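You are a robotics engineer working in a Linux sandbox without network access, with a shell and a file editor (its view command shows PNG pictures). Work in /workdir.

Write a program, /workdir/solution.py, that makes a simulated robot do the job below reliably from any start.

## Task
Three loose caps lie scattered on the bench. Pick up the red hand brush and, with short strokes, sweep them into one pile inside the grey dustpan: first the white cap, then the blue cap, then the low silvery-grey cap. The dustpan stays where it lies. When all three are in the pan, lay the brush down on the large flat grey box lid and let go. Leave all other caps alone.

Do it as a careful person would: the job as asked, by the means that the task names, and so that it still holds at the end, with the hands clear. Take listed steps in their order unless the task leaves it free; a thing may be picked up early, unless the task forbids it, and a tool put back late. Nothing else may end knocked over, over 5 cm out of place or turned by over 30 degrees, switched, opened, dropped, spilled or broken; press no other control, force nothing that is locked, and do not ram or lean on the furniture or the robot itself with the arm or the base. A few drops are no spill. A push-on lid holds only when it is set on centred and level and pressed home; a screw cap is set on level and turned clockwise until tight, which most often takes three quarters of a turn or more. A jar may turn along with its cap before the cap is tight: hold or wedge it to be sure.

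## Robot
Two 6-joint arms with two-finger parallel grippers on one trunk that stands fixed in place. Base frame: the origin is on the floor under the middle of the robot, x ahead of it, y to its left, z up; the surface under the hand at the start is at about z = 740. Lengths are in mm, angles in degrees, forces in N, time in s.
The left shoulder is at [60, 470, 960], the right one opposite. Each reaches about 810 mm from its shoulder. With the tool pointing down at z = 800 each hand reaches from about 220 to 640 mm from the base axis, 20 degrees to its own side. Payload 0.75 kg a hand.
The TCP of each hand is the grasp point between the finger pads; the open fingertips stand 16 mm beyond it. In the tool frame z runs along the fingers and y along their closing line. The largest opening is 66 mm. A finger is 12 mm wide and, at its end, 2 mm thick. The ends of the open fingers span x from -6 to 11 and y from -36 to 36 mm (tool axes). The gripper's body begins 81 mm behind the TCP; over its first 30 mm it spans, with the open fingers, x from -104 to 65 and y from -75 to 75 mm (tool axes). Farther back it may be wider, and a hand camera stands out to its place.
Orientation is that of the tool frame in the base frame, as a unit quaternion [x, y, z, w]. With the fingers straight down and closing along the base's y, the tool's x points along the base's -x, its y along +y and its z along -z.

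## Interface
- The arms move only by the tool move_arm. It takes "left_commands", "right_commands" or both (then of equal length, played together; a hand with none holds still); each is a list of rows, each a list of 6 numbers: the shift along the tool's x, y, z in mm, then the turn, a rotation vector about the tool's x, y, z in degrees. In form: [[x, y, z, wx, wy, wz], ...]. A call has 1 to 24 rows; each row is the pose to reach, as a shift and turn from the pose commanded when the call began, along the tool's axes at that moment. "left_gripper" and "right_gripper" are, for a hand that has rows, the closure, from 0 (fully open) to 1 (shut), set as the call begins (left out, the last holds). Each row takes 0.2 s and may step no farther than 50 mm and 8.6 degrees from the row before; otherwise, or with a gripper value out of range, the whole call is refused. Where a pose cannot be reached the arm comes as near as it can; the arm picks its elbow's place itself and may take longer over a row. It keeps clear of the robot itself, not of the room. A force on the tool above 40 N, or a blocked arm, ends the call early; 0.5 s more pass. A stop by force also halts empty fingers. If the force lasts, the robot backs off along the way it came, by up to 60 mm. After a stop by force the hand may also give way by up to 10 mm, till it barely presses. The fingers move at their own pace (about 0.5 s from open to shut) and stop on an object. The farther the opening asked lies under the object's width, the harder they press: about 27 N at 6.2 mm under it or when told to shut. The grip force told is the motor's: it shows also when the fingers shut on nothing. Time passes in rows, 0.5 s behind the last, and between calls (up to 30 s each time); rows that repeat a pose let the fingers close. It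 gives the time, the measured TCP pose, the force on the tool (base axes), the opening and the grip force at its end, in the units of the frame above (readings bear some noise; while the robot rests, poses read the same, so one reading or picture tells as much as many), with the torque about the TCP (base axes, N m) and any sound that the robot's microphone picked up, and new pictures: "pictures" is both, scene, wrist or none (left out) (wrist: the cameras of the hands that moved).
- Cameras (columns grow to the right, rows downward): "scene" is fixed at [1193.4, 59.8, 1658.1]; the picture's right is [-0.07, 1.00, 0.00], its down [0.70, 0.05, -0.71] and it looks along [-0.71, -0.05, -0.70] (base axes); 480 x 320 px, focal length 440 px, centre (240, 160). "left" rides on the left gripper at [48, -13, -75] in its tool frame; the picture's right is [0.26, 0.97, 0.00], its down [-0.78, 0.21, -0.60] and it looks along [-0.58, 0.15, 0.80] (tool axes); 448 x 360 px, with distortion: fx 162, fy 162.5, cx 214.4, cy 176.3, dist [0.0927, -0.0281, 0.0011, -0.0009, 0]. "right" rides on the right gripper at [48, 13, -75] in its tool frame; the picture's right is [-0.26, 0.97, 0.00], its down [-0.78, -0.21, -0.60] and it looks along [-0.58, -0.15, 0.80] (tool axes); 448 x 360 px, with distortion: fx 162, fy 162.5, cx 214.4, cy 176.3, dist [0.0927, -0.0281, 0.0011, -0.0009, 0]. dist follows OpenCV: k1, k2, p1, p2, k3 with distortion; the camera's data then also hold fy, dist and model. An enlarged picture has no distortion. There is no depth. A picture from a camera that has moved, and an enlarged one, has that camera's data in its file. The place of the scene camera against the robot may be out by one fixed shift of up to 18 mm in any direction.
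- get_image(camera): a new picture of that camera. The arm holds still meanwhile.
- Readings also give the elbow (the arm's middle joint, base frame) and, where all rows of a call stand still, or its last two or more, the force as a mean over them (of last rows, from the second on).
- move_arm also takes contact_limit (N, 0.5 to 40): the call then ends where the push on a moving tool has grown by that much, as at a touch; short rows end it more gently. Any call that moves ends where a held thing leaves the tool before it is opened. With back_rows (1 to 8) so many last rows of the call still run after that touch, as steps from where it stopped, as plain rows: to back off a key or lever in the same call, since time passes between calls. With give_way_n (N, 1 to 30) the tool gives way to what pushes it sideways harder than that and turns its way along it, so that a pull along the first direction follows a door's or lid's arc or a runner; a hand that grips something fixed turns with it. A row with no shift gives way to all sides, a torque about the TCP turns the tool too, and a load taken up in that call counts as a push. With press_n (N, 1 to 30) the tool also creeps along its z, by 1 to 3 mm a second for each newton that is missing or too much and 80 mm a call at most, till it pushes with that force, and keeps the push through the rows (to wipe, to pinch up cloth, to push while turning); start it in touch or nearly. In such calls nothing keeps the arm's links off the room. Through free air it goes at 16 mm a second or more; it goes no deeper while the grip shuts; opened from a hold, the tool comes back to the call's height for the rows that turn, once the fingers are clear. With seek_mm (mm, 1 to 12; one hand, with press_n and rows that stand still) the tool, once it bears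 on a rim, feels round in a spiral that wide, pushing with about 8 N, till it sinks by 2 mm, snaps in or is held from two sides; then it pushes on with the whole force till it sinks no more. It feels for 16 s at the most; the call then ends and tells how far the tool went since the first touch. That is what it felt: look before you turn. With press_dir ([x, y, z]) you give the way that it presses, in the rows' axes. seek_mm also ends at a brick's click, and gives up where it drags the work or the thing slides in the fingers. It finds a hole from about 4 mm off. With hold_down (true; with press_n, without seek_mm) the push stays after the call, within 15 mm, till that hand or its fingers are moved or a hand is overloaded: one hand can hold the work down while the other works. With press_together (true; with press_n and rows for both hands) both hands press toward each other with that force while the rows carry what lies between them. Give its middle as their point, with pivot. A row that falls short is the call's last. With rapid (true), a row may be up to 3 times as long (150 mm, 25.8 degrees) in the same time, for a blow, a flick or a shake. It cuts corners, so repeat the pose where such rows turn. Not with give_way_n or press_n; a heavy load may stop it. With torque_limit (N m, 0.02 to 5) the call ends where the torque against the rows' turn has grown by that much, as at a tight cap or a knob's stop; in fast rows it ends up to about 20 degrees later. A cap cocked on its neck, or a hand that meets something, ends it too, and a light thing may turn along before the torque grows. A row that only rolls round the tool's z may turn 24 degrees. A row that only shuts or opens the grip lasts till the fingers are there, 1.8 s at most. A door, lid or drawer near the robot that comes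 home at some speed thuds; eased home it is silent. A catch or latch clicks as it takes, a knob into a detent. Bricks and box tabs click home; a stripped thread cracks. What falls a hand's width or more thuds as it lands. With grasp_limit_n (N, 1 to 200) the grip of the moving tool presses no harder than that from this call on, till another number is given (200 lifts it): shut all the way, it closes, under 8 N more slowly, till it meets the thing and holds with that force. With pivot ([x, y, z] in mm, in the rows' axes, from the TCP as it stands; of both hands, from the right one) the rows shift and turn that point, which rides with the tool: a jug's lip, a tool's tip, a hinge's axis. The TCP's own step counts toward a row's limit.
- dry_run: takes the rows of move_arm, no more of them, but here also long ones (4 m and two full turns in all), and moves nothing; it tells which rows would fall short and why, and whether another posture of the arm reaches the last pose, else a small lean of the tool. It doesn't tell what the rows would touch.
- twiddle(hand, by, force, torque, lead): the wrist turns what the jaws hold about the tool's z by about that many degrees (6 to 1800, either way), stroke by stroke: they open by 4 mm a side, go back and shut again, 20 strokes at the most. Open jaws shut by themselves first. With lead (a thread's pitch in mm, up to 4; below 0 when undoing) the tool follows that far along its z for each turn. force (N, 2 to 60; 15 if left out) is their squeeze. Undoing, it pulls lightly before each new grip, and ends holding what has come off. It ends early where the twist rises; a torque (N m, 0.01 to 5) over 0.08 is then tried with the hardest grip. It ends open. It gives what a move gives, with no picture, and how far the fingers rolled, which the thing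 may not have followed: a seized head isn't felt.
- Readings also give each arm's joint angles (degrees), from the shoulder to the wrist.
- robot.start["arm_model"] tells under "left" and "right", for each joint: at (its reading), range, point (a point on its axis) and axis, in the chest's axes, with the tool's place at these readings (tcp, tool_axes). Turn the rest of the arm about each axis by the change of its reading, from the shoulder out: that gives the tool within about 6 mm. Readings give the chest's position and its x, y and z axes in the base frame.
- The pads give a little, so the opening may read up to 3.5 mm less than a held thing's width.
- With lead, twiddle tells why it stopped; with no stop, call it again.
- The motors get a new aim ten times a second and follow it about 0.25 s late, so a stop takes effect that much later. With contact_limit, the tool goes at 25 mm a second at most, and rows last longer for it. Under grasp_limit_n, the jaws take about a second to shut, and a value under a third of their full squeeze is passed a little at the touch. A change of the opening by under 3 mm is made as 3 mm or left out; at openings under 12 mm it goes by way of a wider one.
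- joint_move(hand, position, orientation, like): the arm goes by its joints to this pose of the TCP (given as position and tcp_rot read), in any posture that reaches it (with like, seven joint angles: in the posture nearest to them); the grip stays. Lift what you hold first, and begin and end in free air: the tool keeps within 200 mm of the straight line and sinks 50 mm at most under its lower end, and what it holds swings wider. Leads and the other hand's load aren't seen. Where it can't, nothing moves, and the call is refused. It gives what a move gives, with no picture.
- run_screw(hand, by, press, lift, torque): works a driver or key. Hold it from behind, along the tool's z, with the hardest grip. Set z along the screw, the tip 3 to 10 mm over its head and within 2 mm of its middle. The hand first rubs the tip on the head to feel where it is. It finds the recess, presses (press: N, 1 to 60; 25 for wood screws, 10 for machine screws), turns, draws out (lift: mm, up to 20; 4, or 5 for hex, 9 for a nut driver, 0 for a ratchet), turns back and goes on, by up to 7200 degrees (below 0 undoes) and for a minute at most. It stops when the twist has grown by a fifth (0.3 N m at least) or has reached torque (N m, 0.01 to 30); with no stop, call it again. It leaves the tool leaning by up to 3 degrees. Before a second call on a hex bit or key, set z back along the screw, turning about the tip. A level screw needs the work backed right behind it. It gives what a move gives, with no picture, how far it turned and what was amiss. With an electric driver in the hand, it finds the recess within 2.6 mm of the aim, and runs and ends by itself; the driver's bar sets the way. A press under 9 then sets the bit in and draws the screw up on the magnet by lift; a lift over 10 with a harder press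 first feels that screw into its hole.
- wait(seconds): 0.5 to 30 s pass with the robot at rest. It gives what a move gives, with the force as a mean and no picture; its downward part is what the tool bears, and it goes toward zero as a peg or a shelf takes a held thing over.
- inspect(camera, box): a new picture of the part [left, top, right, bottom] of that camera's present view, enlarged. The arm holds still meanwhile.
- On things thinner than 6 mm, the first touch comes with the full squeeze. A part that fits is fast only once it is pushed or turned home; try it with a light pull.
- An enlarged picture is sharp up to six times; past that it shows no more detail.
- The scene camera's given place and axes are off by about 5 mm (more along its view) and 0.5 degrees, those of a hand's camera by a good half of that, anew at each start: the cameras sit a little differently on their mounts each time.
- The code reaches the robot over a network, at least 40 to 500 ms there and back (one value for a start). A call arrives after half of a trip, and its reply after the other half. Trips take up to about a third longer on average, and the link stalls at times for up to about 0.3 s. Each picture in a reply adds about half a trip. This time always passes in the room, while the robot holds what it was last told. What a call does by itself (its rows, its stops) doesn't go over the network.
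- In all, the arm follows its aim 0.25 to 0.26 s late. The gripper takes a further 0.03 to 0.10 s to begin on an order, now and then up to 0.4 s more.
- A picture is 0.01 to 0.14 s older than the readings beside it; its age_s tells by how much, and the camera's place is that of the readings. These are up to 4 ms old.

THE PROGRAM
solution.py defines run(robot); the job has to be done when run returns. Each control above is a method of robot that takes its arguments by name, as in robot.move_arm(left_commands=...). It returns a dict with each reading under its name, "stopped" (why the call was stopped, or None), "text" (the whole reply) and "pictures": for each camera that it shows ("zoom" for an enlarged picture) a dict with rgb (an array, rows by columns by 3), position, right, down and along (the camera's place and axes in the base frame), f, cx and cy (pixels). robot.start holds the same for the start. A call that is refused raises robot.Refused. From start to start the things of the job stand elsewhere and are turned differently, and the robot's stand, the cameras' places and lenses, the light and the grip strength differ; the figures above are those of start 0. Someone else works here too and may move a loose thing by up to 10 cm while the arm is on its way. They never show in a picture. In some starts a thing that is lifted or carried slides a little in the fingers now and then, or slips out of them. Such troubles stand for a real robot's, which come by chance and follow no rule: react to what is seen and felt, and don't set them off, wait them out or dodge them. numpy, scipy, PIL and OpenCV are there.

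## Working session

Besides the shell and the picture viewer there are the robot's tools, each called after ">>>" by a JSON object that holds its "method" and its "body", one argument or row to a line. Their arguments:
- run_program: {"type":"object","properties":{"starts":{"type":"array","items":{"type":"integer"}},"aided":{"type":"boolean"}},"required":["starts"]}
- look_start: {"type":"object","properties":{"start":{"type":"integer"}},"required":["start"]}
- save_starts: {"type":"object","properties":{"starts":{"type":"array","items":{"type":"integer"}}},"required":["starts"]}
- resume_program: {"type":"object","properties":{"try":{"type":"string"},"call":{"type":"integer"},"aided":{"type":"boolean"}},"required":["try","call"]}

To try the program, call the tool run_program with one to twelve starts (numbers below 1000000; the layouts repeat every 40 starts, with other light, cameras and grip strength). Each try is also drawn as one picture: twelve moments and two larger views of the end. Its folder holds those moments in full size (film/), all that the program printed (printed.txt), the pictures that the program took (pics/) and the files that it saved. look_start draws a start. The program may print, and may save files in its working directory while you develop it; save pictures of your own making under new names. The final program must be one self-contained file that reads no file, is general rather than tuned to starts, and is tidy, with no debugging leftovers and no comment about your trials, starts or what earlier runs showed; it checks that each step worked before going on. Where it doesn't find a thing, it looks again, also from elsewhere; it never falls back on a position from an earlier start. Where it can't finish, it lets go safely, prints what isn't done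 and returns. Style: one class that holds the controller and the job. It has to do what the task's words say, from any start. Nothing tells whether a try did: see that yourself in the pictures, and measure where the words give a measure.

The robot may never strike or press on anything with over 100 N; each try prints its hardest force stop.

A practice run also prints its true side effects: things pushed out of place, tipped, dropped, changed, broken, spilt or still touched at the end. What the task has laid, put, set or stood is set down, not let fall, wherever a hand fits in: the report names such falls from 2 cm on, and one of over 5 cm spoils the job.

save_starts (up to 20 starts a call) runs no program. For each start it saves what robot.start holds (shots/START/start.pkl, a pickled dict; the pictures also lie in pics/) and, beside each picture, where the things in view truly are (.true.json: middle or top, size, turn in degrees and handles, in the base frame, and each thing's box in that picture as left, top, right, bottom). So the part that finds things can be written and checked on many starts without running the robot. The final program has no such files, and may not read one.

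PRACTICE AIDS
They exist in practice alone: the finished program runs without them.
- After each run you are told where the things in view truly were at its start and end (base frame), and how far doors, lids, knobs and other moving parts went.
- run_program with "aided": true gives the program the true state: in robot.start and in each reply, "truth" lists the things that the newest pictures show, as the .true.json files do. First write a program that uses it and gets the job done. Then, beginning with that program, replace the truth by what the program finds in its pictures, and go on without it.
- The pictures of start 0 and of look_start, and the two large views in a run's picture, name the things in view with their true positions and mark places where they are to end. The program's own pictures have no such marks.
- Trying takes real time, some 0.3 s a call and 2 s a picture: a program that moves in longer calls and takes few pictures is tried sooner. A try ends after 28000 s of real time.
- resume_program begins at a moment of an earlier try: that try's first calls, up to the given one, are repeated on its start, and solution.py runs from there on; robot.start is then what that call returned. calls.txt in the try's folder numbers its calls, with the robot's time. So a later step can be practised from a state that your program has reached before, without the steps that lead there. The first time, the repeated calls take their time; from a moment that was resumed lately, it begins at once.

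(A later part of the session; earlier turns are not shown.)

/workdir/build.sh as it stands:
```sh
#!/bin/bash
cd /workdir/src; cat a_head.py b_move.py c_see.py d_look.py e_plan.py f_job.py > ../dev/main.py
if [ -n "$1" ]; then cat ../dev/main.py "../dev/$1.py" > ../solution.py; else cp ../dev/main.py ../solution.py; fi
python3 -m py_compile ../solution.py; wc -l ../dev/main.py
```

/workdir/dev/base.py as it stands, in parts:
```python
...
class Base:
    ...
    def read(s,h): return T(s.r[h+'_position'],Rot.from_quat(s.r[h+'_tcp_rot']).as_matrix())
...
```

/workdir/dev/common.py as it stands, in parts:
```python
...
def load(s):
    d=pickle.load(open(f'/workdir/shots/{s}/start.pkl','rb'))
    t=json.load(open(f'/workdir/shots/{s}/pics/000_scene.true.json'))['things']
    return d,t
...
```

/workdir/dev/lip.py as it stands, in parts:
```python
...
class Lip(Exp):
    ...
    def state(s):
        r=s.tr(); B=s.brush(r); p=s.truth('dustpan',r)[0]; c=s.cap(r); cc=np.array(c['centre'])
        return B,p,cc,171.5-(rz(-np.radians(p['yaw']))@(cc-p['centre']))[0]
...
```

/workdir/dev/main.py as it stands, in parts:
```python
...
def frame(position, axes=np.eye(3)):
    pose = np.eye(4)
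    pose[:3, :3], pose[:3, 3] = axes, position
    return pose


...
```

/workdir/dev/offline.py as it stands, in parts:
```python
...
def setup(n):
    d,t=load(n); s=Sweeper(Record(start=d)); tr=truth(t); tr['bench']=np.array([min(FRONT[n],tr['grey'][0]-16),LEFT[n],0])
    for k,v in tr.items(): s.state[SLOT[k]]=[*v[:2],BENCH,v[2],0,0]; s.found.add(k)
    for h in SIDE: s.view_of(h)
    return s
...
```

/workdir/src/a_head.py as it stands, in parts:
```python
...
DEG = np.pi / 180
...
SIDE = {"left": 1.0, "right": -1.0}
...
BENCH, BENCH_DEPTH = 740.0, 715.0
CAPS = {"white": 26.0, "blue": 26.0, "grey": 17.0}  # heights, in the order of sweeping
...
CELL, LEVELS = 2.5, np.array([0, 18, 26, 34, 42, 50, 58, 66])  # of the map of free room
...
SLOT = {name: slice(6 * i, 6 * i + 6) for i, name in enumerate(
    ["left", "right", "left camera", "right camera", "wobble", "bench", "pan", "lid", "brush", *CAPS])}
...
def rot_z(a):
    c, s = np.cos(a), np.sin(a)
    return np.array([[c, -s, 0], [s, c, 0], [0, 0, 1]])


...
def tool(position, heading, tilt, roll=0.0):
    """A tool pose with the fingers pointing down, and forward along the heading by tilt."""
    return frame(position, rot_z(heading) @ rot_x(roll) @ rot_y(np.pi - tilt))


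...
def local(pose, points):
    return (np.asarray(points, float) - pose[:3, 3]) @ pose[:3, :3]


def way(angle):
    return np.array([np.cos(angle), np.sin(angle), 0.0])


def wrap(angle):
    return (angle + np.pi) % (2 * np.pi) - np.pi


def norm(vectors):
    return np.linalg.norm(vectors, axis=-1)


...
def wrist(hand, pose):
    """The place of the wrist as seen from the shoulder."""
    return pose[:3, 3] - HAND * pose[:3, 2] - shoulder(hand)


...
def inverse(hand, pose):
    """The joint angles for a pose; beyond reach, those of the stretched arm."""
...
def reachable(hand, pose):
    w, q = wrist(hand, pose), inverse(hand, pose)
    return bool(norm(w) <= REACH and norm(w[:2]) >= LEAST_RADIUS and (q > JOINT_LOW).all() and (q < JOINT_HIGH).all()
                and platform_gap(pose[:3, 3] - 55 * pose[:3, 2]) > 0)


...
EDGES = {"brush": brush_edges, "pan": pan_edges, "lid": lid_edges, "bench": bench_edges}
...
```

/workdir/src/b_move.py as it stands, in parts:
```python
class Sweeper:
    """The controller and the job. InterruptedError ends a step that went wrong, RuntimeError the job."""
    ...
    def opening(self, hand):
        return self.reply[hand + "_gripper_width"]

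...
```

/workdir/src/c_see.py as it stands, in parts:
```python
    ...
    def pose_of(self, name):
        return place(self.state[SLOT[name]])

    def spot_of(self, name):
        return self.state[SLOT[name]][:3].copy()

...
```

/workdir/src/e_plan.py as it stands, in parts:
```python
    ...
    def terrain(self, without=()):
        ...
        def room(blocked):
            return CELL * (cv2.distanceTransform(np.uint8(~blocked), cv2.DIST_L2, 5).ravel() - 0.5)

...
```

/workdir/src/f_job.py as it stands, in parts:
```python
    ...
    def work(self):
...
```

```bash
cd /workdir && python3 - <<'E'
import re
p='src/e_plan.py'; s=open(p).read()
s=s.replace("return CELL * (cv2.distanceTransform(np.uint8(~blocked), cv2.DIST_L2, 5).ravel() - 0.5)","return CELL * (np.minimum(cv2.distanceTransform(np.uint8(~blocked), cv2.DIST_L2, 5).ravel(), 400) - 0.5)")
open(p,'w').write(s)
E
./build.sh; cd dev; export OMP_NUM_THREADS=1; (python3 offline.py $(seq 0 19) > /tmp/o1.txt 2>&1 &) ; python3 offline.py $(seq 20 39) > /tmp/o2.txt 2>&1; sleep 20; cat /tmp/o1.txt /tmp/o2.txt; cat mock.py | head -60; cat common.py
```

```text
1366 ../dev/main.py
 0 |  6 ( 10) [144.   4.] |  4 (  9) [103.  -3.] |  4 ( 11) [79. 38.] 8s
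 1 | 10 ( 19) [139.  -2.] |  8 ( 18) [102. -33.] |  8 ( 17) [90. 28.] 13s
 2 |  9 ( 22) [144.  -4.] |  7 ( 16) [103. -34.] | 19 ( 21) [85.  9.] 16s
 3 |  8 ( 13) [142.   4.] |  4 (  9) [109. -34.] |  4 ( 10) [84. 21.] 9s
 4 | 11 ( 27) [145.   1.] | 11 ( 29) [102.  35.] | 15 ( 34) [76. -9.] 18s
 5 |  6 ( 20) [139.  -7.] |  8 ( 22) [113. -49.] |  9 ( 26) [91. -5.] 12s
 6 |  6 ( 15) [142.  -9.] |  7 ( 18) [108. -54.] |  8 ( 24) [96. -8.] 12s
 7 |  8 ( 17) [143.  11.] |  7 ( 18) [110.  42.] |  8 ( 22) [87.  7.] 13s
 8 |  5 ( 11) [148.   8.] |  3 (  9) [112. -33.] |  5 ( 13) [89. 17.] 9s
 9 |  9 ( 19) [141.   4.] |  5 ( 12) [109. -42.] |  5 ( 14) [87.  7.] 11s
10 | white FAIL after 0 2s
11 |  5 (  9) [139.  -6.] |  5 ( 11) [103.  29.] |  7 ( 15) [87. -9.] 15s
12 |  5 ( 12) [144.  10.] |  3 (  9) [105.  -8.] |  4 ( 10) [86. 35.] 10s
13 | 10 ( 21) [145.  12.] |  8 ( 19) [105. -15.] |  8 ( 20) [86. 34.] 17s
14 |  9 ( 18) [140.   2.] |  6 ( 13) [111. -43.] |  6 ( 14) [86. -0.] 13s
15 | 13 ( 30) [148.   2.] |  8 ( 21) [105. -41.] |  6 ( 13) [82.  8.] 20s
16 |  8 ( 16) [145.  -6.] |  4 ( 11) [101. -42.] |  5 ( 14) [87.  7.] 14s
17 | 15 ( 65) [144. -19.] | 14 ( 55) [106. -38.] |  8 ( 33) [79.  3.] 23s
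18 | 11 ( 25) [144.   2.] | 13 ( 26) [127.  50.] | 11 ( 29) [87. 32.] 22s
19 |  8 ( 20) [148.   1.] |  6 ( 13) [101. -39.] |  5 ( 13) [81.  8.] 10s
20 |  4 (  9) [143.   2.] |  3 ( 10) [103.  35.] |  7 ( 15) [86. -5.] 8s
21 |  9 ( 17) [149.  -1.] |  8 ( 18) [105. -37.] |  5 ( 13) [81.  7.] 11s
22 |  7 ( 14) [152.   1.] |  5 ( 10) [108. -36.] |  4 ( 11) [94.  5.] 9s
23 |  8 ( 17) [138.   1.] |  7 ( 16) [104. -30.] |  7 ( 18) [82. 12.] 11s
24 | 19 ( 37) [148.  13.] |  8 ( 17) [126. -30.] |  8 ( 17) [95.  1.] 16s
25 |  8 ( 18) [143.   4.] |  6 ( 13) [101. -37.] |  5 ( 13) [91. 15.] 11s
26 |  9 ( 18) [144.   0.] |  7 ( 17) [115. -33.] |  9 ( 20) [97.  8.] 14s
27 | 10 ( 23) [142.   0.] |  5 ( 16) [ 95. -43.] |  5 ( 13) [90.  7.] 12s
28 |  5 (  9) [142.  -3.] |  4 ( 10) [103.  23.] |  5 ( 10) [ 84. -20.] 10s
29 | 10 ( 22) [144.   4.] |  5 ( 12) [108. -30.] |  5 ( 11) [85. 12.] 12s
30 | 10 ( 23) [141.  15.] |  8 ( 20) [ 96. -27.] |  8 ( 19) [88. 48.] 18s
31 | white FAIL after 0 2s
32 |  7 ( 17) [136.  -3.] |  7 ( 16) [102. -51.] |  9 ( 23) [93. 12.] 16s
33 | white FAIL after 0 2s
34 |  8 ( 17) [141.  -9.] |  5 ( 13) [106. -45.] |  5 ( 15) [81. -8.] 13s
35 |  7 ( 24) [141.   4.] |  8 ( 20) [126.  54.] |  8 ( 22) [96.  5.] 14s
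36 |  9 ( 44) [140. -16.] |  8 ( 40) [110. -56.] |  4 ( 24) [ 93. -15.] 16s
37 | 14 ( 23) [146.  -4.] | 18 ( 27) [97. 27.] | 17 ( 33) [ 82. -22.] 30s
38 |  6 ( 15) [145.   1.] |  4 ( 11) [101.  32.] |  7 ( 19) [ 88. -10.] 13s
39 | 11 ( 31) [144.   5.] |  8 ( 29) [ 97. -21.] |  9 ( 30) [91. 35.] 18s
from base import *
from common import load
class Mock:
    class Refused(Exception): pass
    def __init__(s,n):
        s.start,_=load(n); s.t=0
        s.M={h:T(s.start[h+'_position'],Rot.from_quat(s.start[h+'_tcp_rot']).as_matrix()) for h in SIDE}
    def move_arm(s,**k):
        r=dict(s.start); n=0
        for h in SIDE:
            rows=k.get(h+'_commands')
            if rows:
                P=[s.M[h]]+[s.M[h]@T(x[:3],Rot.from_rotvec(np.radians(x[3:])).as_matrix()) for x in rows]; n=len(rows)
                d=np.array([dist(a,b) for a,b in zip(P,P[1:])]).max(0); f=3 if k.get('rapid') else 1
                assert d[0]<=50*f and d[1]<=8.6*f and n<=24,d
                s.M[h]=P[-1]
            r[h+'_position']=s.M[h][:3,3]; r[h+'_tcp_rot']=Rot.from_matrix(s.M[h][:3,:3]).as_quat()
        s.t+=0.2*n+0.5; r['time_s']=s.t
        return r
import pickle, json, numpy as np, cv2
from PIL import Image
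def load(s):
    d=pickle.load(open(f'/workdir/shots/{s}/start.pkl','rb'))
    t=json.load(open(f'/workdir/shots/{s}/pics/000_scene.true.json'))['things']
    return d,t
def project(pic,P):
    P=np.asarray(P,float)
    d=P-np.asarray(pic['position'])
    z=d@np.asarray(pic['along']); z=np.where(z>1,z,1)
    x=d@np.asarray(pic['right'])/z; y=d@np.asarray(pic['down'])/z
    if 'dist' in pic and pic['dist'] is not None:
        k1,k2,p1,p2,k3=pic['dist']; r2=np.minimum(x*x+y*y,4)
        g=1+k1*r2+k2*r2*r2+k3*r2**3
        x,y=x*g+2*p1*x*y+p2*(r2+2*x*x), y*g+p1*(r2+2*y*y)+2*p2*x*y
    return np.stack([pic['cx']+pic['f']*x,pic['cy']+pic.get('fy',pic['f'])*y],-1)
def top(pic,x0,x1,y0,y1,res,z=740):
    xs=np.arange(x1,x0,-res); ys=np.arange(y1,y0,-res)
    X,Y=np.meshgrid(xs,ys,indexing='ij')
    uv=project(pic,np.stack([X,Y,np.full_like(X,z)],-1)).astype(np.float32)-0.5
    return cv2.remap(pic['rgb'],uv[...,0],uv[...,1],cv2.INTER_CUBIC)
```

```bash
cd /workdir && cat > dev/dbg.py <<'E'


# ---- debugging footer
import pickle, time, traceback
np.set_printoptions(precision=1, suppress=True, linewidth=220)
LOG = open("log.txt", "w")


def log(*a):
    print(*a, file=LOG, flush=True)


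class Tape:
    def __init__(s, robot):
        s.robot, s.start, s.Refused, s.n, s.pics = robot, robot.start, robot.Refused, 0, 0
        s.file = open("tape.pkl", "wb"); pickle.dump(("start", {}, dict(robot.start)), s.file)
        s.truth = []
        s.note(robot.start)

    def note(s, r):
        if r.get("truth"): s.truth = r["truth"]

    def __getattr__(s, name):
        def call(**k):
            r = getattr(s.robot, name)(**k); s.n += 1
            pickle.dump((name, k, dict(r)), s.file); s.file.flush(); s.note(r)
            if r.get("stopped"): log("   STOPPED", s.n, r["stopped"])
            return r
        return call


def true_of(truth, name, near):
    kinds = {"white": "ribbed cap", "blue": "ribbed cap", "grey": "short-shot cap", "pan": "dustpan", "lid": "packing box lid", "brush": "hand brush"}
    c = [t for t in truth if t["name"] == kinds.get(name)]
    if not c: return None
    t = min(c, key=lambda t: norm(np.array(t.get("centre", t.get("top")))[:2] - near[:2]))
    p, a = np.array(t.get("centre", t.get("top")), float), t.get("yaw", 0) * DEG
    if name == "pan": p, a = p + 171.5 * way(a), a + np.pi
    return p, a


def err(self, name):
    v = self.state[SLOT[name]]; t = true_of(self.robot.truth, name, v)
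    o = f"{name}{v[:2].round().astype(int)}"
    if name not in CAPS: o += f"/{wrap(v[3]) / DEG:.0f}"
    if name == "brush": o += f"/r{v[5] / DEG:.0f}/z{v[2] - BENCH:.0f}"
    if t is not None:
        o += f" e{(v[:2] - t[0][:2]).round().astype(int)}"
        if name not in CAPS: o += f"/{wrap((v[3] - t[1]) * (2 if name == 'lid' else 1)) / DEG / (2 if name == 'lid' else 1):.1f}"
    return o


def traced(name, after=None):
    inner = getattr(Sweeper, name)

    def outer(self, *a, **k):
        try:
            r = inner(self, *a, **k)
        except Exception as e:
            log(f"[{self.robot.n} {self.reply['time_s']:.0f}s] {name} raised {e!r}"); raise
        log(f"[{self.robot.n} {self.reply['time_s']:.0f}s] {name}", after(self, r, *a, **k) if after else "")
        return r
    setattr(Sweeper, name, outer)


def stroke_text(self, st, name):
    at = local(self.pose_of("pan"), self.spot_of(name))[:2]
    if st is None: return f"{name} at {at} stays"
    return (f"{name} at {at} dir {wrap(st.direction) / DEG:.0f} turn {wrap(st.direction - self.state[SLOT['pan']][3]) / DEG:.0f} L {st.length} hold {(st.hold / [1, 1, DEG, DEG]).round()}"
            f" {'MOUNT gap %.0f' % st.gap if st.mounts else ''} price {st.price:.1f}")


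def cap_text(self, r, name):
    e = getattr(self, "expected", {}).pop(name, None); o = ""
    if e is not None:
        d = rot_z(-e[1]) @ (self.spot_of(name) - e[0]); o = f" OFF along {d[0]:.0f} side {d[1]:.0f}"
    return err(self, name) + " " + err(self, "pan") + f" age {self.pan_age} slide {self.slide} w {self.opening('left'):.1f}" + o


def swept_text(self, r, name, st):
    self.expected = {name: (self.spot_of(name), st.direction)}
    return ""


traced("survey", lambda self, r: "\n   " + "\n   ".join(err(self, n) for n in (*EDGES, *CAPS)) + f"\n   offs {self.state[:12] / DEG}")
traced("take", lambda self, r, hand, *a: f"{hand} w {self.opening(hand):.1f} tip {self.tip_row}")
traced("put", lambda self, r, pose: err(self, "brush"))
traced("check_brush", lambda self, r, hand: f"{hand} {r} " + err(self, "brush"))
traced("find_brush", lambda self, r: err(self, "brush"))
traced("find_pan", lambda self, r, hand: err(self, "pan"))
traced("find_lid", lambda self, r: err(self, "lid"))
traced("find_cap", cap_text)
traced("next_stroke", stroke_text)
traced("sweep_stroke", swept_text)
traced("look", lambda self, r, hand, *a, **k: f"{hand} {r.seen if r else None}")
traced("track_caps", lambda self, r, *a: r)


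def run(robot):
    t = time.time(); s = Sweeper(Tape(robot))
    try:
        s.work()
    except Exception:
        log(traceback.format_exc()); print("CRASH", traceback.format_exc().splitlines()[-3:])
    print(f"calls {s.robot.n} swept {len(s.swept)} laid {s.laid} wall {time.time() - t:.0f}")
E
./build.sh dbg
cd dev && cat > t_st.py <<'E'
from offline import *
s=setup(3)
rounds = [
            [((380, 330, 1120), 0, 12, (340, -300, 1120), 0, -5), ((500, 330, 1090), 0, 25, (440, -330, 1100), 0, 15),
             ((470, 110, 1040), 0, 20, (380, -380, 1080), 70, 5), ((340, 170, 1090), 0, -5, (380, -330, 1080), -40, 0),
             ((400, 260, 1060), -75, 12, (330, -540, 1100), -20, 0)],
            [((420, 420, 1090), 60, 10, (400, -200, 1050), 40, 10), ((380, 150, 1050), -30, 5, (330, -420, 1150), 0, 0),
             ((560, 300, 1050), -60, 20, (520, -380, 1050), 50, 20), ((330, 450, 1150), 0, 0, (330, -540, 1100), 0, 25)]]
for st in rounds[0]+rounds[1]:
    for hand,(at,h,t) in zip(SIDE,(st[:3],st[3:])):
        p=tool(at,h*DEG,t*DEG); w=wrist(hand,p); print(hand,at,h,t,reachable(hand,p),inverse(hand,p)/DEG,norm(w).round(),norm(w[:2]).round())
for hand in SIDE:
    p=tool([330, 540 * SIDE[hand], 1100], 20 * DEG * SIDE[hand], 0); print(reachable(hand,p),inverse(hand,p)/DEG)
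E
python3 t_st.py
```

```text
1366 ../dev/main.py
left (380, 330, 1120) 0 12 True [26.7 -8.3 88.7 -5.4 88.8 26.3] 473.0 312.0
right (340, -300, 1120) 0 -5 True [ 29.8  -2.2  81.3   2.6 105.3  30.3] 496.0 343.0
left (500, 330, 1090) 0 25 True [21.5  4.4 82.4 -9.5 70.  22.9] 493.0 382.0
right (440, -330, 1100) 0 15 True [23.1 -0.2 83.9 -5.9 82.5 23.2] 488.0 357.0
left (470, 110, 1040) 0 20 True [ 46.5  29.2  54.1 -14.5  82.8  46.6] 564.0 496.0
right (380, -380, 1080) 70 5 True [ 13.2  -6.9  94.3   4.2  89.9 -56.7] 454.0 323.0
left (340, 170, 1090) 0 -5 True [ 45.2  13.3  67.    3.6 103.2  46. ] 535.0 422.0
right (380, -330, 1080) -40 0 True [23.6 -1.9 88.4 -0.  93.4 63.6] 474.0 349.0
left (400, 260, 1060) -75 12 True [ 27.3   2.1  88.3   8.9  81.5 -48.4] 474.0 371.0
right (330, -540, 1100) -20 0 True [-14.5 -14.8  98.2  -0.   96.6   5.5] 440.0 279.0
left (420, 420, 1090) 60 10 True [13.1 -1.3 86.4 -9.6 91.9 72.6] 480.0 352.0
right (400, -200, 1050) 40 10 True [38.3  7.8 82.7  0.3 79.5 -1.7] 492.0 400.0
left (380, 150, 1050) -30 5 True [45.6 15.2 71.9 -1.3 88.1 15.6] 523.0 436.0
right (330, -420, 1150) 0 0 True [ 10.5 -13.7  87.4  -0.  106.3  10.5] 477.0 275.0
left (560, 300, 1050) -60 20 True [ 13.4  24.9  59.2  14.5  82.1 -46.9] 554.0 479.0
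right (520, -380, 1050) 50 20 True [  5.2  11.4  79.4  14.4  75.1 -46.8] 502.0 418.0
left (330, 450, 1150) 0 0 True [  4.2 -14.4  88.1  -0.  106.3   4.2] 475.0 271.0
right (330, -540, 1100) 0 25 False [-20.7 -30.3 114.2   9.   72.7 -21.6] 377.0 198.0
True [-14.5 -14.8  98.2  -0.   96.6   5.5]
True [-14.5 -14.8  98.2  -0.   96.6   5.5]
```

```bash
cd /workdir && sed -i 's/(330, -540, 1100), 0, 25)\]\]/(420, -540, 1100), 0, 20)]]/' src/d_look.py && ./build.sh dbg
```

```text
1366 ../dev/main.py
```

>>> {"method": "run_program", "body": {
  "starts": [0,20],
  "aided": true
}}

```text
start 0: the program ran to its end; ended at 91 s after 37 calls; force stops 9, the hardest at 40 N; side effects: none; picture: runs/028_start0/film.png
truly, at the start (base frame, mm): hand brush middle [349.0, -351.0, 779.0], turned -46.0 degrees; ribbed cap middle [607.0, -54.0, 753.0], turned -121.0 degrees; dustpan middle [494.0, 318.0, 772.0], turned -87.0 degrees; ribbed cap middle [436.0, -46.0, 753.0], turned 19.0 degrees; short-shot cap middle [331.0, 56.0, 748.0], turned 116.0 degrees; packing box lid middle [620.0, -324.0, 749.0], turned 85.0 degrees; left bench drawer middle [383.0, 100.0, 616.0], slid to 0.0 (shut 0.0, open 360.0)
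truly, at the end (base frame, mm): hand brush middle [437.0, -146.0, 770.0], turned -69.0 degrees; ribbed cap middle [607.0, -54.0, 753.0], turned -121.0 degrees; dustpan middle [494.0, 318.0, 772.0], turned -87.0 degrees; ribbed cap middle [445.0, -43.0, 753.0], turned 20.0 degrees; short-shot cap middle [331.0, 56.0, 748.0], turned 116.0 degrees; packing box lid middle [621.0, -324.0, 749.0], turned 85.0 degrees; marker pen middle [540.0, -700.0, 749.0], turned -70.0 degrees
truly, parts that move: left bench drawer slides from 0 (shut) to 360 (open) mm: 0 at the start, 0 to 0 on the way, 0 at the end
trying again: stopped in row 6 (left hand): the force on the tool passed its limit at 40 N (the readings are from after the stop); the commanded pose is now the measured one
trying again: stopped in row 4 (left hand): the force on the tool passed its limit at 40 N (the readings are from after the stop); the commanded pose is now the measured one
trying again: stopped in row 5 (left hand): the force on the tool passed its limit at 40 N (the readings are from after the stop); the commanded pose is now the measured one
trying again: stopped in row 5 (left hand): the force on the tool passed its limit at 40 N (the readings are from after the stop); the commanded pose is now the measured one
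trying again: stopped in row 8 (left hand): the force on the tool passed its limit at 40 N (the readings are from after the stop); the commanded pose is now the measured one
trying again: stopped in row 7 (left hand): the force on the tool passed its limit at 40 N (the readings are from after the stop); the commanded pose is now the measured one
trying again: stopped in row 3 (left hand): the force on the tool passed its limit at 40 N (the readings are from after the stop); the commanded pose is now the measured one
trying again: stopped in row 3 (left hand): the force on the tool passed its limit at 40 N (the readings are from after the stop); the commanded pose is now the measured one
trying again: stopped in row 4 (left hand): the force on the tool passed its limit at 40 N (the readings are from after the stop); the commanded pose is now the measured one
stopping: too many tries; not done: the white cap isn't in the pan, the blue cap isn't in the pan, the grey cap isn't in the pan, the brush isn't on the lid
calls 37 swept 0 laid False wall 51

start 20: the program ran to its end; ended at 81 s after 32 calls; force stops 10, the hardest at 40 N; side effects: hand brush is still touched; picture: runs/028_start20/film.png
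truly, at the start (base frame, mm): hand brush middle [267.0, -291.0, 779.0], turned 79.0 degrees; ribbed cap middle [559.0, 12.0, 753.0], turned -63.0 degrees; dustpan middle [484.0, 256.0, 772.0], turned -82.0 degrees; ribbed cap middle [361.0, 12.0, 753.0], turned -98.0 degrees; short-shot cap middle [276.0, 103.0, 748.0], turned -24.0 degrees; packing box lid middle [504.0, -228.0, 749.0], turned 103.0 degrees
truly, at the end (base frame, mm): hand brush middle [308.0, -171.0, 880.0], turned -91.0 degrees; ribbed cap middle [559.0, 12.0, 753.0], turned -63.0 degrees; dustpan middle [484.0, 256.0, 772.0], turned -82.0 degrees; ribbed cap middle [361.0, 12.0, 753.0], turned -98.0 degrees; short-shot cap middle [276.0, 103.0, 748.0], turned -24.0 degrees; packing box lid middle [504.0, -228.0, 749.0], turned 103.0 degrees; marker pen middle [440.0, -650.0, 749.0], turned -70.0 degrees; sponge middle [540.0, -640.0, 756.0]
truly, parts that move: mould cleaner spray button slides from 0 (shut) to 3 (open) mm: -0 at the start, -0 to -0 on the way, -0 at the end; mould release spray button slides from 0 (shut) to 3 (open) mm: -0 at the start, -0 to -0 on the way, -0 at the end
trying again: stopped in row 4 (left hand): the force on the tool passed its limit at 40 N (the readings are from after the stop); the commanded pose is now the measured one
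trying again: stopped in row 4 (left hand): the force on the tool passed its limit at 40 N (the readings are from after the stop); the commanded pose is now the measured one
trying again: stopped in row 4 (left hand): the force on the tool passed its limit at 40 N (the readings are from after the stop); the commanded pose is now the measured one
trying again: stopped in row 4 (left hand): the force on the tool passed its limit at 40 N (the readings are from after the stop); the commanded pose is now the measured one
trying again: stopped in row 3 (left hand): the force on the tool passed its limit at 40 N (the readings are from after the stop); the commanded pose is now the measured one
trying again: stopped in row 9 (left hand): the force on the tool passed its limit at 40 N (the readings are from after the stop); the commanded pose is now the measured one
trying again: stopped in row 4 (left hand): the force on the tool passed its limit at 40 N (the readings are from after the stop); the commanded pose is now the measured one
trying again: stopped in row 4 (left hand): the force on the tool passed its limit at 40 N (the readings are from after the stop); the commanded pose is now the measured one
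trying again: stopped in row 3 (left hand): the force on the tool passed its limit at 40 N (the readings are from after the stop); the commanded pose is now the measured one
stopping: too many tries; not done: the white cap isn't in the pan, the blue cap isn't in the pan, the grey cap isn't in the pan, the brush isn't on the lid
the hands couldn't withdraw: stopped in row 3 (left hand): the force on the tool passed its limit at 40 N (the readings are from after the stop); the commanded pose is now the measured one
calls 32 swept 0 laid False wall 48
```

```bash
cd /workdir/runs && cut -c1-200 028_start0/log.txt | head -60; cut -c1-200 028_start20/log.txt | head -40
```

```text
[5 14s] survey 
   brush[ 347 -349]/-45/r0/z-0 e[-2  2]/0.7
   pan[503 150]/93 e[0 3]/-0.2
   lid[ 621 -323]/85 e[1 1]/-0.3
   bench[225 453]/0
   white[608 -53] e[1 1]
   blue[434 -45] e[-2  1]
   grey[334  53] e[ 3 -3]
   offs [-0.3 -0.2 -0.1 -0.1 -0.1 -0.6  0.7 -0.2 -0.2 -1.9 -0.6  2.7]
[7 30s] look right {'pan': None, 'bench': None, 'lid': True}
[7 30s] check_brush right True brush[ 348 -349]/-46/r0/z-1 e[-1  2]/0.5
[11 39s] take right w 33.2 tip 260.0
[16 48s] put brush[ 360 -200]/-75/r0/z0 e[3 5]/-1.0
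[18 56s] look left {'pan': None, 'bench': True, 'lid': True}
[18 56s] check_brush left True brush[ 356 -203]/-74/r0/z0 e[-1  2]/0.2
   STOPPED 22 stopped in row 6 (left hand): the force on the tool passed its limit at 40 N (the readings are from after the stop); the commanded pose is now the measured one
[22 63s] take raised InterruptedError('stopped in row 6 (left hand): the force on the tool passed its limit at 40 N (the readings are from after the stop); the commanded pose is now the measured one')
   STOPPED 23 stopped in row 4 (left hand): the force on the tool passed its limit at 40 N (the readings are from after the stop); the commanded pose is now the measured one
[23 64s] look raised InterruptedError('stopped in row 4 (left hand): the force on the tool passed its limit at 40 N (the readings are from after the stop); the commanded pose is now the measured one')
[23 64s] find_cap raised InterruptedError('stopped in row 4 (left hand): the force on the tool passed its limit at 40 N (the readings are from after the stop); the commanded pose is now the measured o
   STOPPED 24 stopped in row 5 (left hand): the force on the tool passed its limit at 40 N (the readings are from after the stop); the commanded pose is now the measured one
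[24 66s] look raised InterruptedError('stopped in row 5 (left hand): the force on the tool passed its limit at 40 N (the readings are from after the stop); the commanded pose is now the measured one')
[24 66s] find_cap raised InterruptedError('stopped in row 5 (left hand): the force on the tool passed its limit at 40 N (the readings are from after the stop); the commanded pose is now the measured o
   STOPPED 25 stopped in row 5 (left hand): the force on the tool passed its limit at 40 N (the readings are from after the stop); the commanded pose is now the measured one
[25 67s] look raised InterruptedError('stopped in row 5 (left hand): the force on the tool passed its limit at 40 N (the readings are from after the stop); the commanded pose is now the measured one')
[25 67s] find_cap raised InterruptedError('stopped in row 5 (left hand): the force on the tool passed its limit at 40 N (the readings are from after the stop); the commanded pose is now the measured o
   STOPPED 26 stopped in row 8 (left hand): the force on the tool passed its limit at 40 N (the readings are from after the stop); the commanded pose is now the measured one
[26 70s] look raised InterruptedError('stopped in row 8 (left hand): the force on the tool passed its limit at 40 N (the readings are from after the stop); the commanded pose is now the measured one')
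[26 70s] find_cap raised InterruptedError('stopped in row 8 (left hand): the force on the tool passed its limit at 40 N (the readings are from after the stop); the commanded pose is now the measured o
   STOPPED 27 stopped in row 7 (left hand): the force on the tool passed its limit at 40 N (the readings are from after the stop); the commanded pose is now the measured one
[27 72s] look raised InterruptedError('stopped in row 7 (left hand): the force on the tool passed its limit at 40 N (the readings are from after the stop); the commanded pose is now the measured one')
[27 72s] find_cap raised InterruptedError('stopped in row 7 (left hand): the force on the tool passed its limit at 40 N (the readings are from after the stop); the commanded pose is now the measured o
   STOPPED 28 stopped in row 3 (left hand): the force on the tool passed its limit at 40 N (the readings are from after the stop); the commanded pose is now the measured one
[28 73s] look raised InterruptedError('stopped in row 3 (left hand): the force on the tool passed its limit at 40 N (the readings are from after the stop); the commanded pose is now the measured one')
[28 73s] find_cap raised InterruptedError('stopped in row 3 (left hand): the force on the tool passed its limit at 40 N (the readings are from after the stop); the commanded pose is now the measured o
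   STOPPED 29 stopped in row 3 (left hand): the force on the tool passed its limit at 40 N (the readings are from after the stop); the commanded pose is now the measured one
[29 74s] look raised InterruptedError('stopped in row 3 (left hand): the force on the tool passed its limit at 40 N (the readings are from after the stop); the commanded pose is now the measured one')
[29 74s] find_cap raised InterruptedError('stopped in row 3 (left hand): the force on the tool passed its limit at 40 N (the readings are from after the stop); the commanded pose is now the measured o
   STOPPED 30 stopped in row 4 (left hand): the force on the tool passed its limit at 40 N (the readings are from after the stop); the commanded pose is now the measured one
[30 76s] look raised InterruptedError('stopped in row 4 (left hand): the force on the tool passed its limit at 40 N (the readings are from after the stop); the commanded pose is now the measured one')
[30 76s] find_cap raised InterruptedError('stopped in row 4 (left hand): the force on the tool passed its limit at 40 N (the readings are from after the stop); the commanded pose is now the measured o
[35 85s] put brush[ 380 -160]/-75/r0/z0 e[-57 -14]/-6.0
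[5 15s] survey 
   brush[ 267 -296]/78/r0/z-1 e[ 0 -5]/-1.4
   pan[511  84]/98 e[ 4 -2]/-0.2
   lid[ 504 -232]/103 e[ 0 -4]/-0.2
   bench[200 500]/-0
   white[566  30] e[ 7 18]
   blue[362  10] e[ 1 -2]
   grey[280 109] e[4 6]
   offs [ 1.2 -0.3 -0.2 -2.8 -1.3  1.1  0.5  0.1  0.  -3.2  0.7  0.7]
[7 29s] look right {'pan': None, 'bench': None, 'lid': True}
[7 29s] check_brush right True brush[ 264 -297]/78/r0/z-1 e[-3 -6]/-0.8
[11 38s] take right w 33.1 tip 260.0
[17 51s] put brush[ 300 -220]/-90/r0/z0 e[ 2 -5]/0.0
[19 59s] look left {'pan': None, 'bench': True, 'lid': True}
[19 59s] check_brush left True brush[ 295 -221]/-90/r0/z-1 e[-3 -6]/0.2
   STOPPED 23 stopped in row 4 (left hand): the force on the tool passed its limit at 40 N (the readings are from after the stop); the commanded pose is now the measured one
[23 66s] take raised InterruptedError('stopped in row 4 (left hand): the force on the tool passed its limit at 40 N (the readings are from after the stop); the commanded pose is now the measured one')
   STOPPED 24 stopped in row 4 (left hand): the force on the tool passed its limit at 40 N (the readings are from after the stop); the commanded pose is now the measured one
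[24 68s] look raised InterruptedError('stopped in row 4 (left hand): the force on the tool passed its limit at 40 N (the readings are from after the stop); the commanded pose is now the measured one')
[24 68s] find_cap raised InterruptedError('stopped in row 4 (left hand): the force on the tool passed its limit at 40 N (the readings are from after the stop); the commanded pose is now the measured o
   STOPPED 25 stopped in row 4 (left hand): the force on the tool passed its limit at 40 N (the readings are from after the stop); the commanded pose is now the measured one
[25 69s] look raised InterruptedError('stopped in row 4 (left hand): the force on the tool passed its limit at 40 N (the readings are from after the stop); the commanded pose is now the measured one')
[25 69s] find_cap raised InterruptedError('stopped in row 4 (left hand): the force on the tool passed its limit at 40 N (the readings are from after the stop); the commanded pose is now the measured o
   STOPPED 26 stopped in row 4 (left hand): the force on the tool passed its limit at 40 N (the readings are from after the stop); the commanded pose is now the measured one
[26 71s] look raised InterruptedError('stopped in row 4 (left hand): the force on the tool passed its limit at 40 N (the readings are from after the stop); the commanded pose is now the measured one')
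[26 71s] find_cap raised InterruptedError('stopped in row 4 (left hand): the force on the tool passed its limit at 40 N (the readings are from after the stop); the commanded pose is now the measured o
   STOPPED 27 stopped in row 3 (left hand): the force on the tool passed its limit at 40 N (the readings are from after the stop); the commanded pose is now the measured one
[27 72s] look raised InterruptedError('stopped in row 3 (left hand): the force on the tool passed its limit at 40 N (the readings are from after the stop); the commanded pose is now the measured one')
[27 72s] find_cap raised InterruptedError('stopped in row 3 (left hand): the force on the tool passed its limit at 40 N (the readings are from after the stop); the commanded pose is now the measured o
   STOPPED 28 stopped in row 9 (left hand): the force on the tool passed its limit at 40 N (the readings are from after the stop); the commanded pose is now the measured one
[28 75s] look raised InterruptedError('stopped in row 9 (left hand): the force on the tool passed its limit at 40 N (the readings are from after the stop); the commanded pose is now the measured one')
[28 75s] find_cap raised InterruptedError('stopped in row 9 (left hand): the force on the tool passed its limit at 40 N (the readings are from after the stop); the commanded pose is now the measured o
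   STOPPED 29 stopped in row 4 (left hand): the force on the tool passed its limit at 40 N (the readings are from after the stop); the commanded pose is now the measured one
[29 77s] look raised InterruptedError('stopped in row 4 (left hand): the force on the tool passed its limit at 40 N (the readings are from after the stop); the commanded pose is now the measured one')
[29 77s] find_cap raised InterruptedError('stopped in row 4 (left hand): the force on the tool passed its limit at 40 N (the readings are from after the stop); the commanded pose is now the measured o
   STOPPED 30 stopped in row 4 (left hand): the force on the tool passed its limit at 40 N (the readings are from after the stop); the commanded pose is now the measured one
[30 78s] look raised InterruptedError('stopped in row 4 (left hand): the force on the tool passed its limit at 40 N (the readings are from after the stop); the commanded pose is now the measured one')
[30 78s] find_cap raised InterruptedError('stopped in row 4 (left hand): the force on the tool passed its limit at 40 N (the readings are from after the stop); the commanded pose is now the measured o
   STOPPED 31 stopped in row 3 (left hand): the force on the tool passed its limit at 40 N (the readings are from after the stop); the commanded pose is now the measured one
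[31 80s] look raised InterruptedError('stopped in row 3 (left hand): the force on the tool passed its limit at 40 N (the readings are from after the stop); the commanded pose is now the measured one')
```

View /workdir/runs/028_start0/film.png

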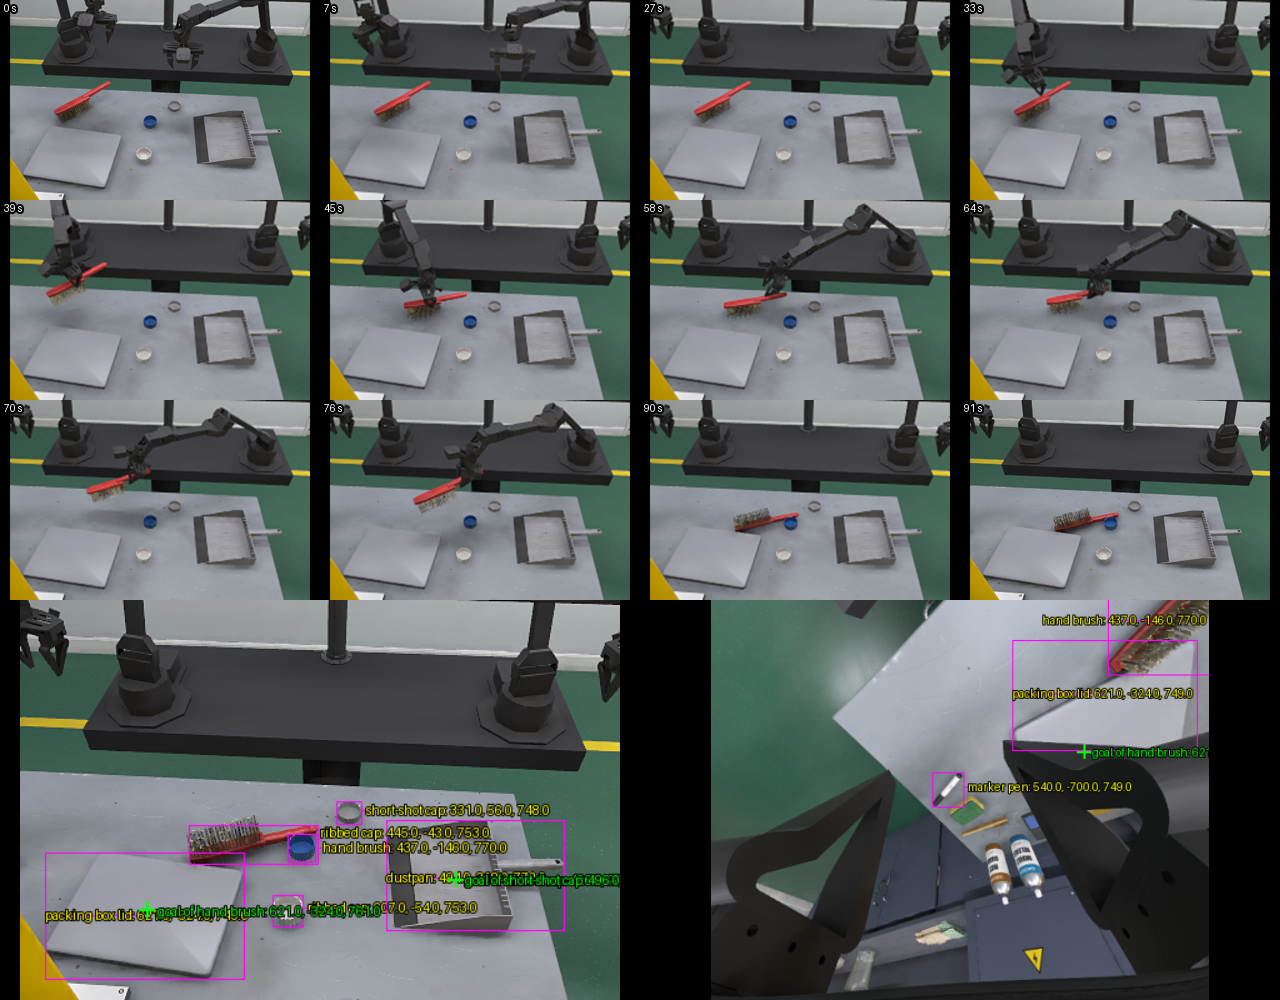

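```bash
cd /workdir/dev && cat > tape.py <<'E'
import pickle,sys,numpy as np
sys.path.insert(0,'/workdir/dev')
from main import *
np.set_printoptions(precision=1,suppress=True,linewidth=220)
def tape(run):
    f=open(f'/workdir/runs/{run}/tape.pkl','rb'); o=[]
    while True:
        try: o.append(pickle.load(f))
        except Exception: return o
def pose_in(r,h): return frame(r[h+'_position'],Rotation.from_quat(r[h+'_tcp_rot']).as_matrix())
if __name__=='__main__':
    T=tape(sys.argv[1]); h=sys.argv[2]
    for i in range(int(sys.argv[3]),min(len(T),int(sys.argv[4]))):
        n,k,r=T[i]; p=pose_in(r,h)
        print(i,r['time_s'],'rows',len(k.get(h+'_commands',[])),p[:3,3],'reach %.0f'%norm(wrist(h,p)),np.array(r[h+'_joint angles'])[[0,1,3,4,5,6]],'F',np.array(r[h+'_wrist_force']),'w',r[h+'_gripper_width'],(r['stopped'] or '')[:18])
E
python3 tape.py 028_start0 left 17 37; python3 tape.py 028_start20 left 19 30
```

```text
17 51.5 rows 0 [ 328.8  536.4 1099.6] reach 439 [-13.6 -14.9  98.4  -0.3  96.9   6.6] F [4.1 1.7 0.7] w 66.0 
18 55.9 rows 19 [325.   -0.1 967.9] reach 473 [ 53.   19.5  88.6  29.6  45.8 -52.5] F [-9.7 12.4 -0.1] w 66.0 
19 57.9 rows 6 [ 341.3 -159.4  855.6] reach 566 [ 64.   53.   53.2  11.6  35.1 -16.7] F [-12.5  23.2   0.3] w 66.0 
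20 59.5 rows 5 [ 339.9 -161.7  790.6] reach 565 [ 64.3  59.4  53.6  13.1  28.4 -18.6] F [-2.1  5.5  5.1] w 66.0 
21 61.1 rows 3 [ 339.7 -161.8  789.8] reach 565 [ 64.3  59.5  53.6  13.1  28.2 -19.1] F [-1.3  4.   6.5] w 19.5 
22 62.8 rows 7 [ 335.  -154.5  807.1] reach 570 [ 64.4  58.   50.9  10.3  37.1 -15.6] F [ 4.8 -9.7  1.4] w 19.5 stopped in row 6 (
23 64.3 rows 16 [ 334.1 -151.4  811.8] reach 572 [ 64.4  57.9  49.5   9.3  40.4 -14.7] F [ 3.5 -9.7  0.8] w 19.5 stopped in row 4 (
24 65.8 rows 16 [ 332.6 -147.3  819.9] reach 576 [ 64.4  57.8  47.1   8.3  45.4 -13.8] F [  4.9 -11.2   1.1] w 19.5 stopped in row 5 (
25 67.4 rows 16 [ 333.2 -145.7  838.6] reach 583 [ 64.3  57.8  42.7   7.4  51.9 -13. ] F [  4.5 -10.5   2. ] w 19.5 stopped in row 5 (
26 69.7 rows 16 [ 342.6 -136.9  909. ] reach 596 [ 63.5  56.2  31.7   5.6  66.3 -10.3] F [-12.7  26.   -6.6] w 19.5 stopped in row 8 (
27 71.7 rows 12 [ 392.6 -104.5  959.6] reach 598 [58.8 52.2 30.2  4.2 69.9 -7.9] F [-19.2  28.9  -8.1] w 19.5 stopped in row 7 (
28 73.0 rows 9 [398.9 -99.9 962.5] reach 597 [58.2 51.7 30.8  3.6 69.7 -7.6] F [-18.8  28.2  -8.8] w 19.5 stopped in row 3 (
29 74.3 rows 9 [403.4 -95.6 964.9] reach 595 [57.9 50.2 33.3  3.2 68.1 -7.1] F [-7.7 10.4 -1.6] w 19.5 stopped in row 3 (
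30 75.7 rows 9 [428.7 -77.9 968.4] reach 594 [55.4 49.3 34.5  2.5 67.6 -5.8] F [-20.3  25.   -9.9] w 19.5 stopped in row 4 (
31 77.3 rows 4 [ 365.7 -127.3  910.6] reach 553 [ 60.   44.5  59.1  16.2  37.8 -24.8] F [ 16.2 -29.   -5.8] w 19.5 
32 79.4 rows 7 [ 366.6 -125.8  806.4] reach 542 [ 59.8  52.9  64.2  24.4  24.7 -34.2] F [-10.3  15.3   4.7] w 19.5 
33 81.6 rows 3 [ 365.  -124.6  804.9] reach 542 [ 59.8  52.9  64.2  24.5  25.4 -34.4] F [-5.1  7.6  0. ] w 28.2 
34 83.0 rows 3 [ 365.5 -125.3  805.7] reach 542 [ 59.8  52.9  64.2  25.   25.1 -34.9] F [ 2.4 -3.4  1.2] w 66.0 
35 84.7 rows 5 [ 368.5 -127.6  878. ] reach 545 [ 59.8  46.3  62.9  19.5  30.9 -28.3] F [ 14.  -21.9  -6.8] w 66.0 
36 90.1 rows 24 [ 356.4  526.5 1087.6] reach 439 [-12.  -12.3  98.3   1.8  91.7   4.2] F [ 1.5  0.1 -8.1] w 66.0 
19 59.1 rows 20 [322.7 -12.2 970.3] reach 501 [ 50.8  25.3  79.6  36.6  57.8 -68.3] F [-11.3  12.8  -3.5] w 66.0 
20 61.2 rows 6 [ 301.9 -172.8  852.7] reach 572 [ 64.3  55.1  49.9  27.3  41.5 -39.6] F [-9.8 20.7  2.5] w 66.0 
21 62.9 rows 5 [ 301.7 -171.8  793.2] reach 570 [ 64.4  60.5  50.9  30.4  36.  -43.4] F [-6.1 12.2  5.8] w 66.0 
22 64.6 rows 3 [ 302.5 -172.9  793.1] reach 570 [ 64.5  60.5  50.9  30.2  35.4 -43.5] F [-2.1  6.5  5.6] w 20.6 
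23 66.1 rows 6 [ 298.2 -167.4  799.7] reach 573 [ 64.6  60.2  48.8  26.4  40.9 -38.5] F [ 4.6 -9.2  0.7] w 20.6 stopped in row 4 (
24 67.7 rows 23 [ 296.3 -164.9  807.6] reach 577 [ 64.6  60.1  46.5  24.5  45.3 -35.8] F [ 4.8 -9.4  0.2] w 20.6 stopped in row 4 (
25 69.3 rows 23 [ 295.1 -162.3  813.5] reach 580 [ 64.6  60.1  45.   23.1  48.5 -34. ] F [  5.  -11.2   1.6] w 20.6 stopped in row 4 (
26 71.0 rows 23 [ 294.5 -158.7  818.4] reach 582 [ 64.5  60.   43.6  22.1  51.5 -32.2] F [  7.1 -15.3   0.3] w 20.6 stopped in row 4 (
27 72.4 rows 23 [ 293.7 -156.   818.2] reach 581 [ 64.5  59.8  43.7  21.7  52.2 -31.8] F [-4.4  7.2 -2.3] w 20.6 stopped in row 3 (
28 75.2 rows 23 [ 316.9 -145.1  916.8] reach 602 [ 61.9  59.4  25.2  19.3  72.7 -27.3] F [  9.1 -17.7   1.1] w 20.6 stopped in row 9 (
29 76.7 rows 19 [ 315.3 -141.9  910.8] reach 600 [ 61.9  59.1  26.5  19.2  72.8 -27. ] F [ 2.5 -6.3 -0.6] w 20.6 stopped in row 4 (
```

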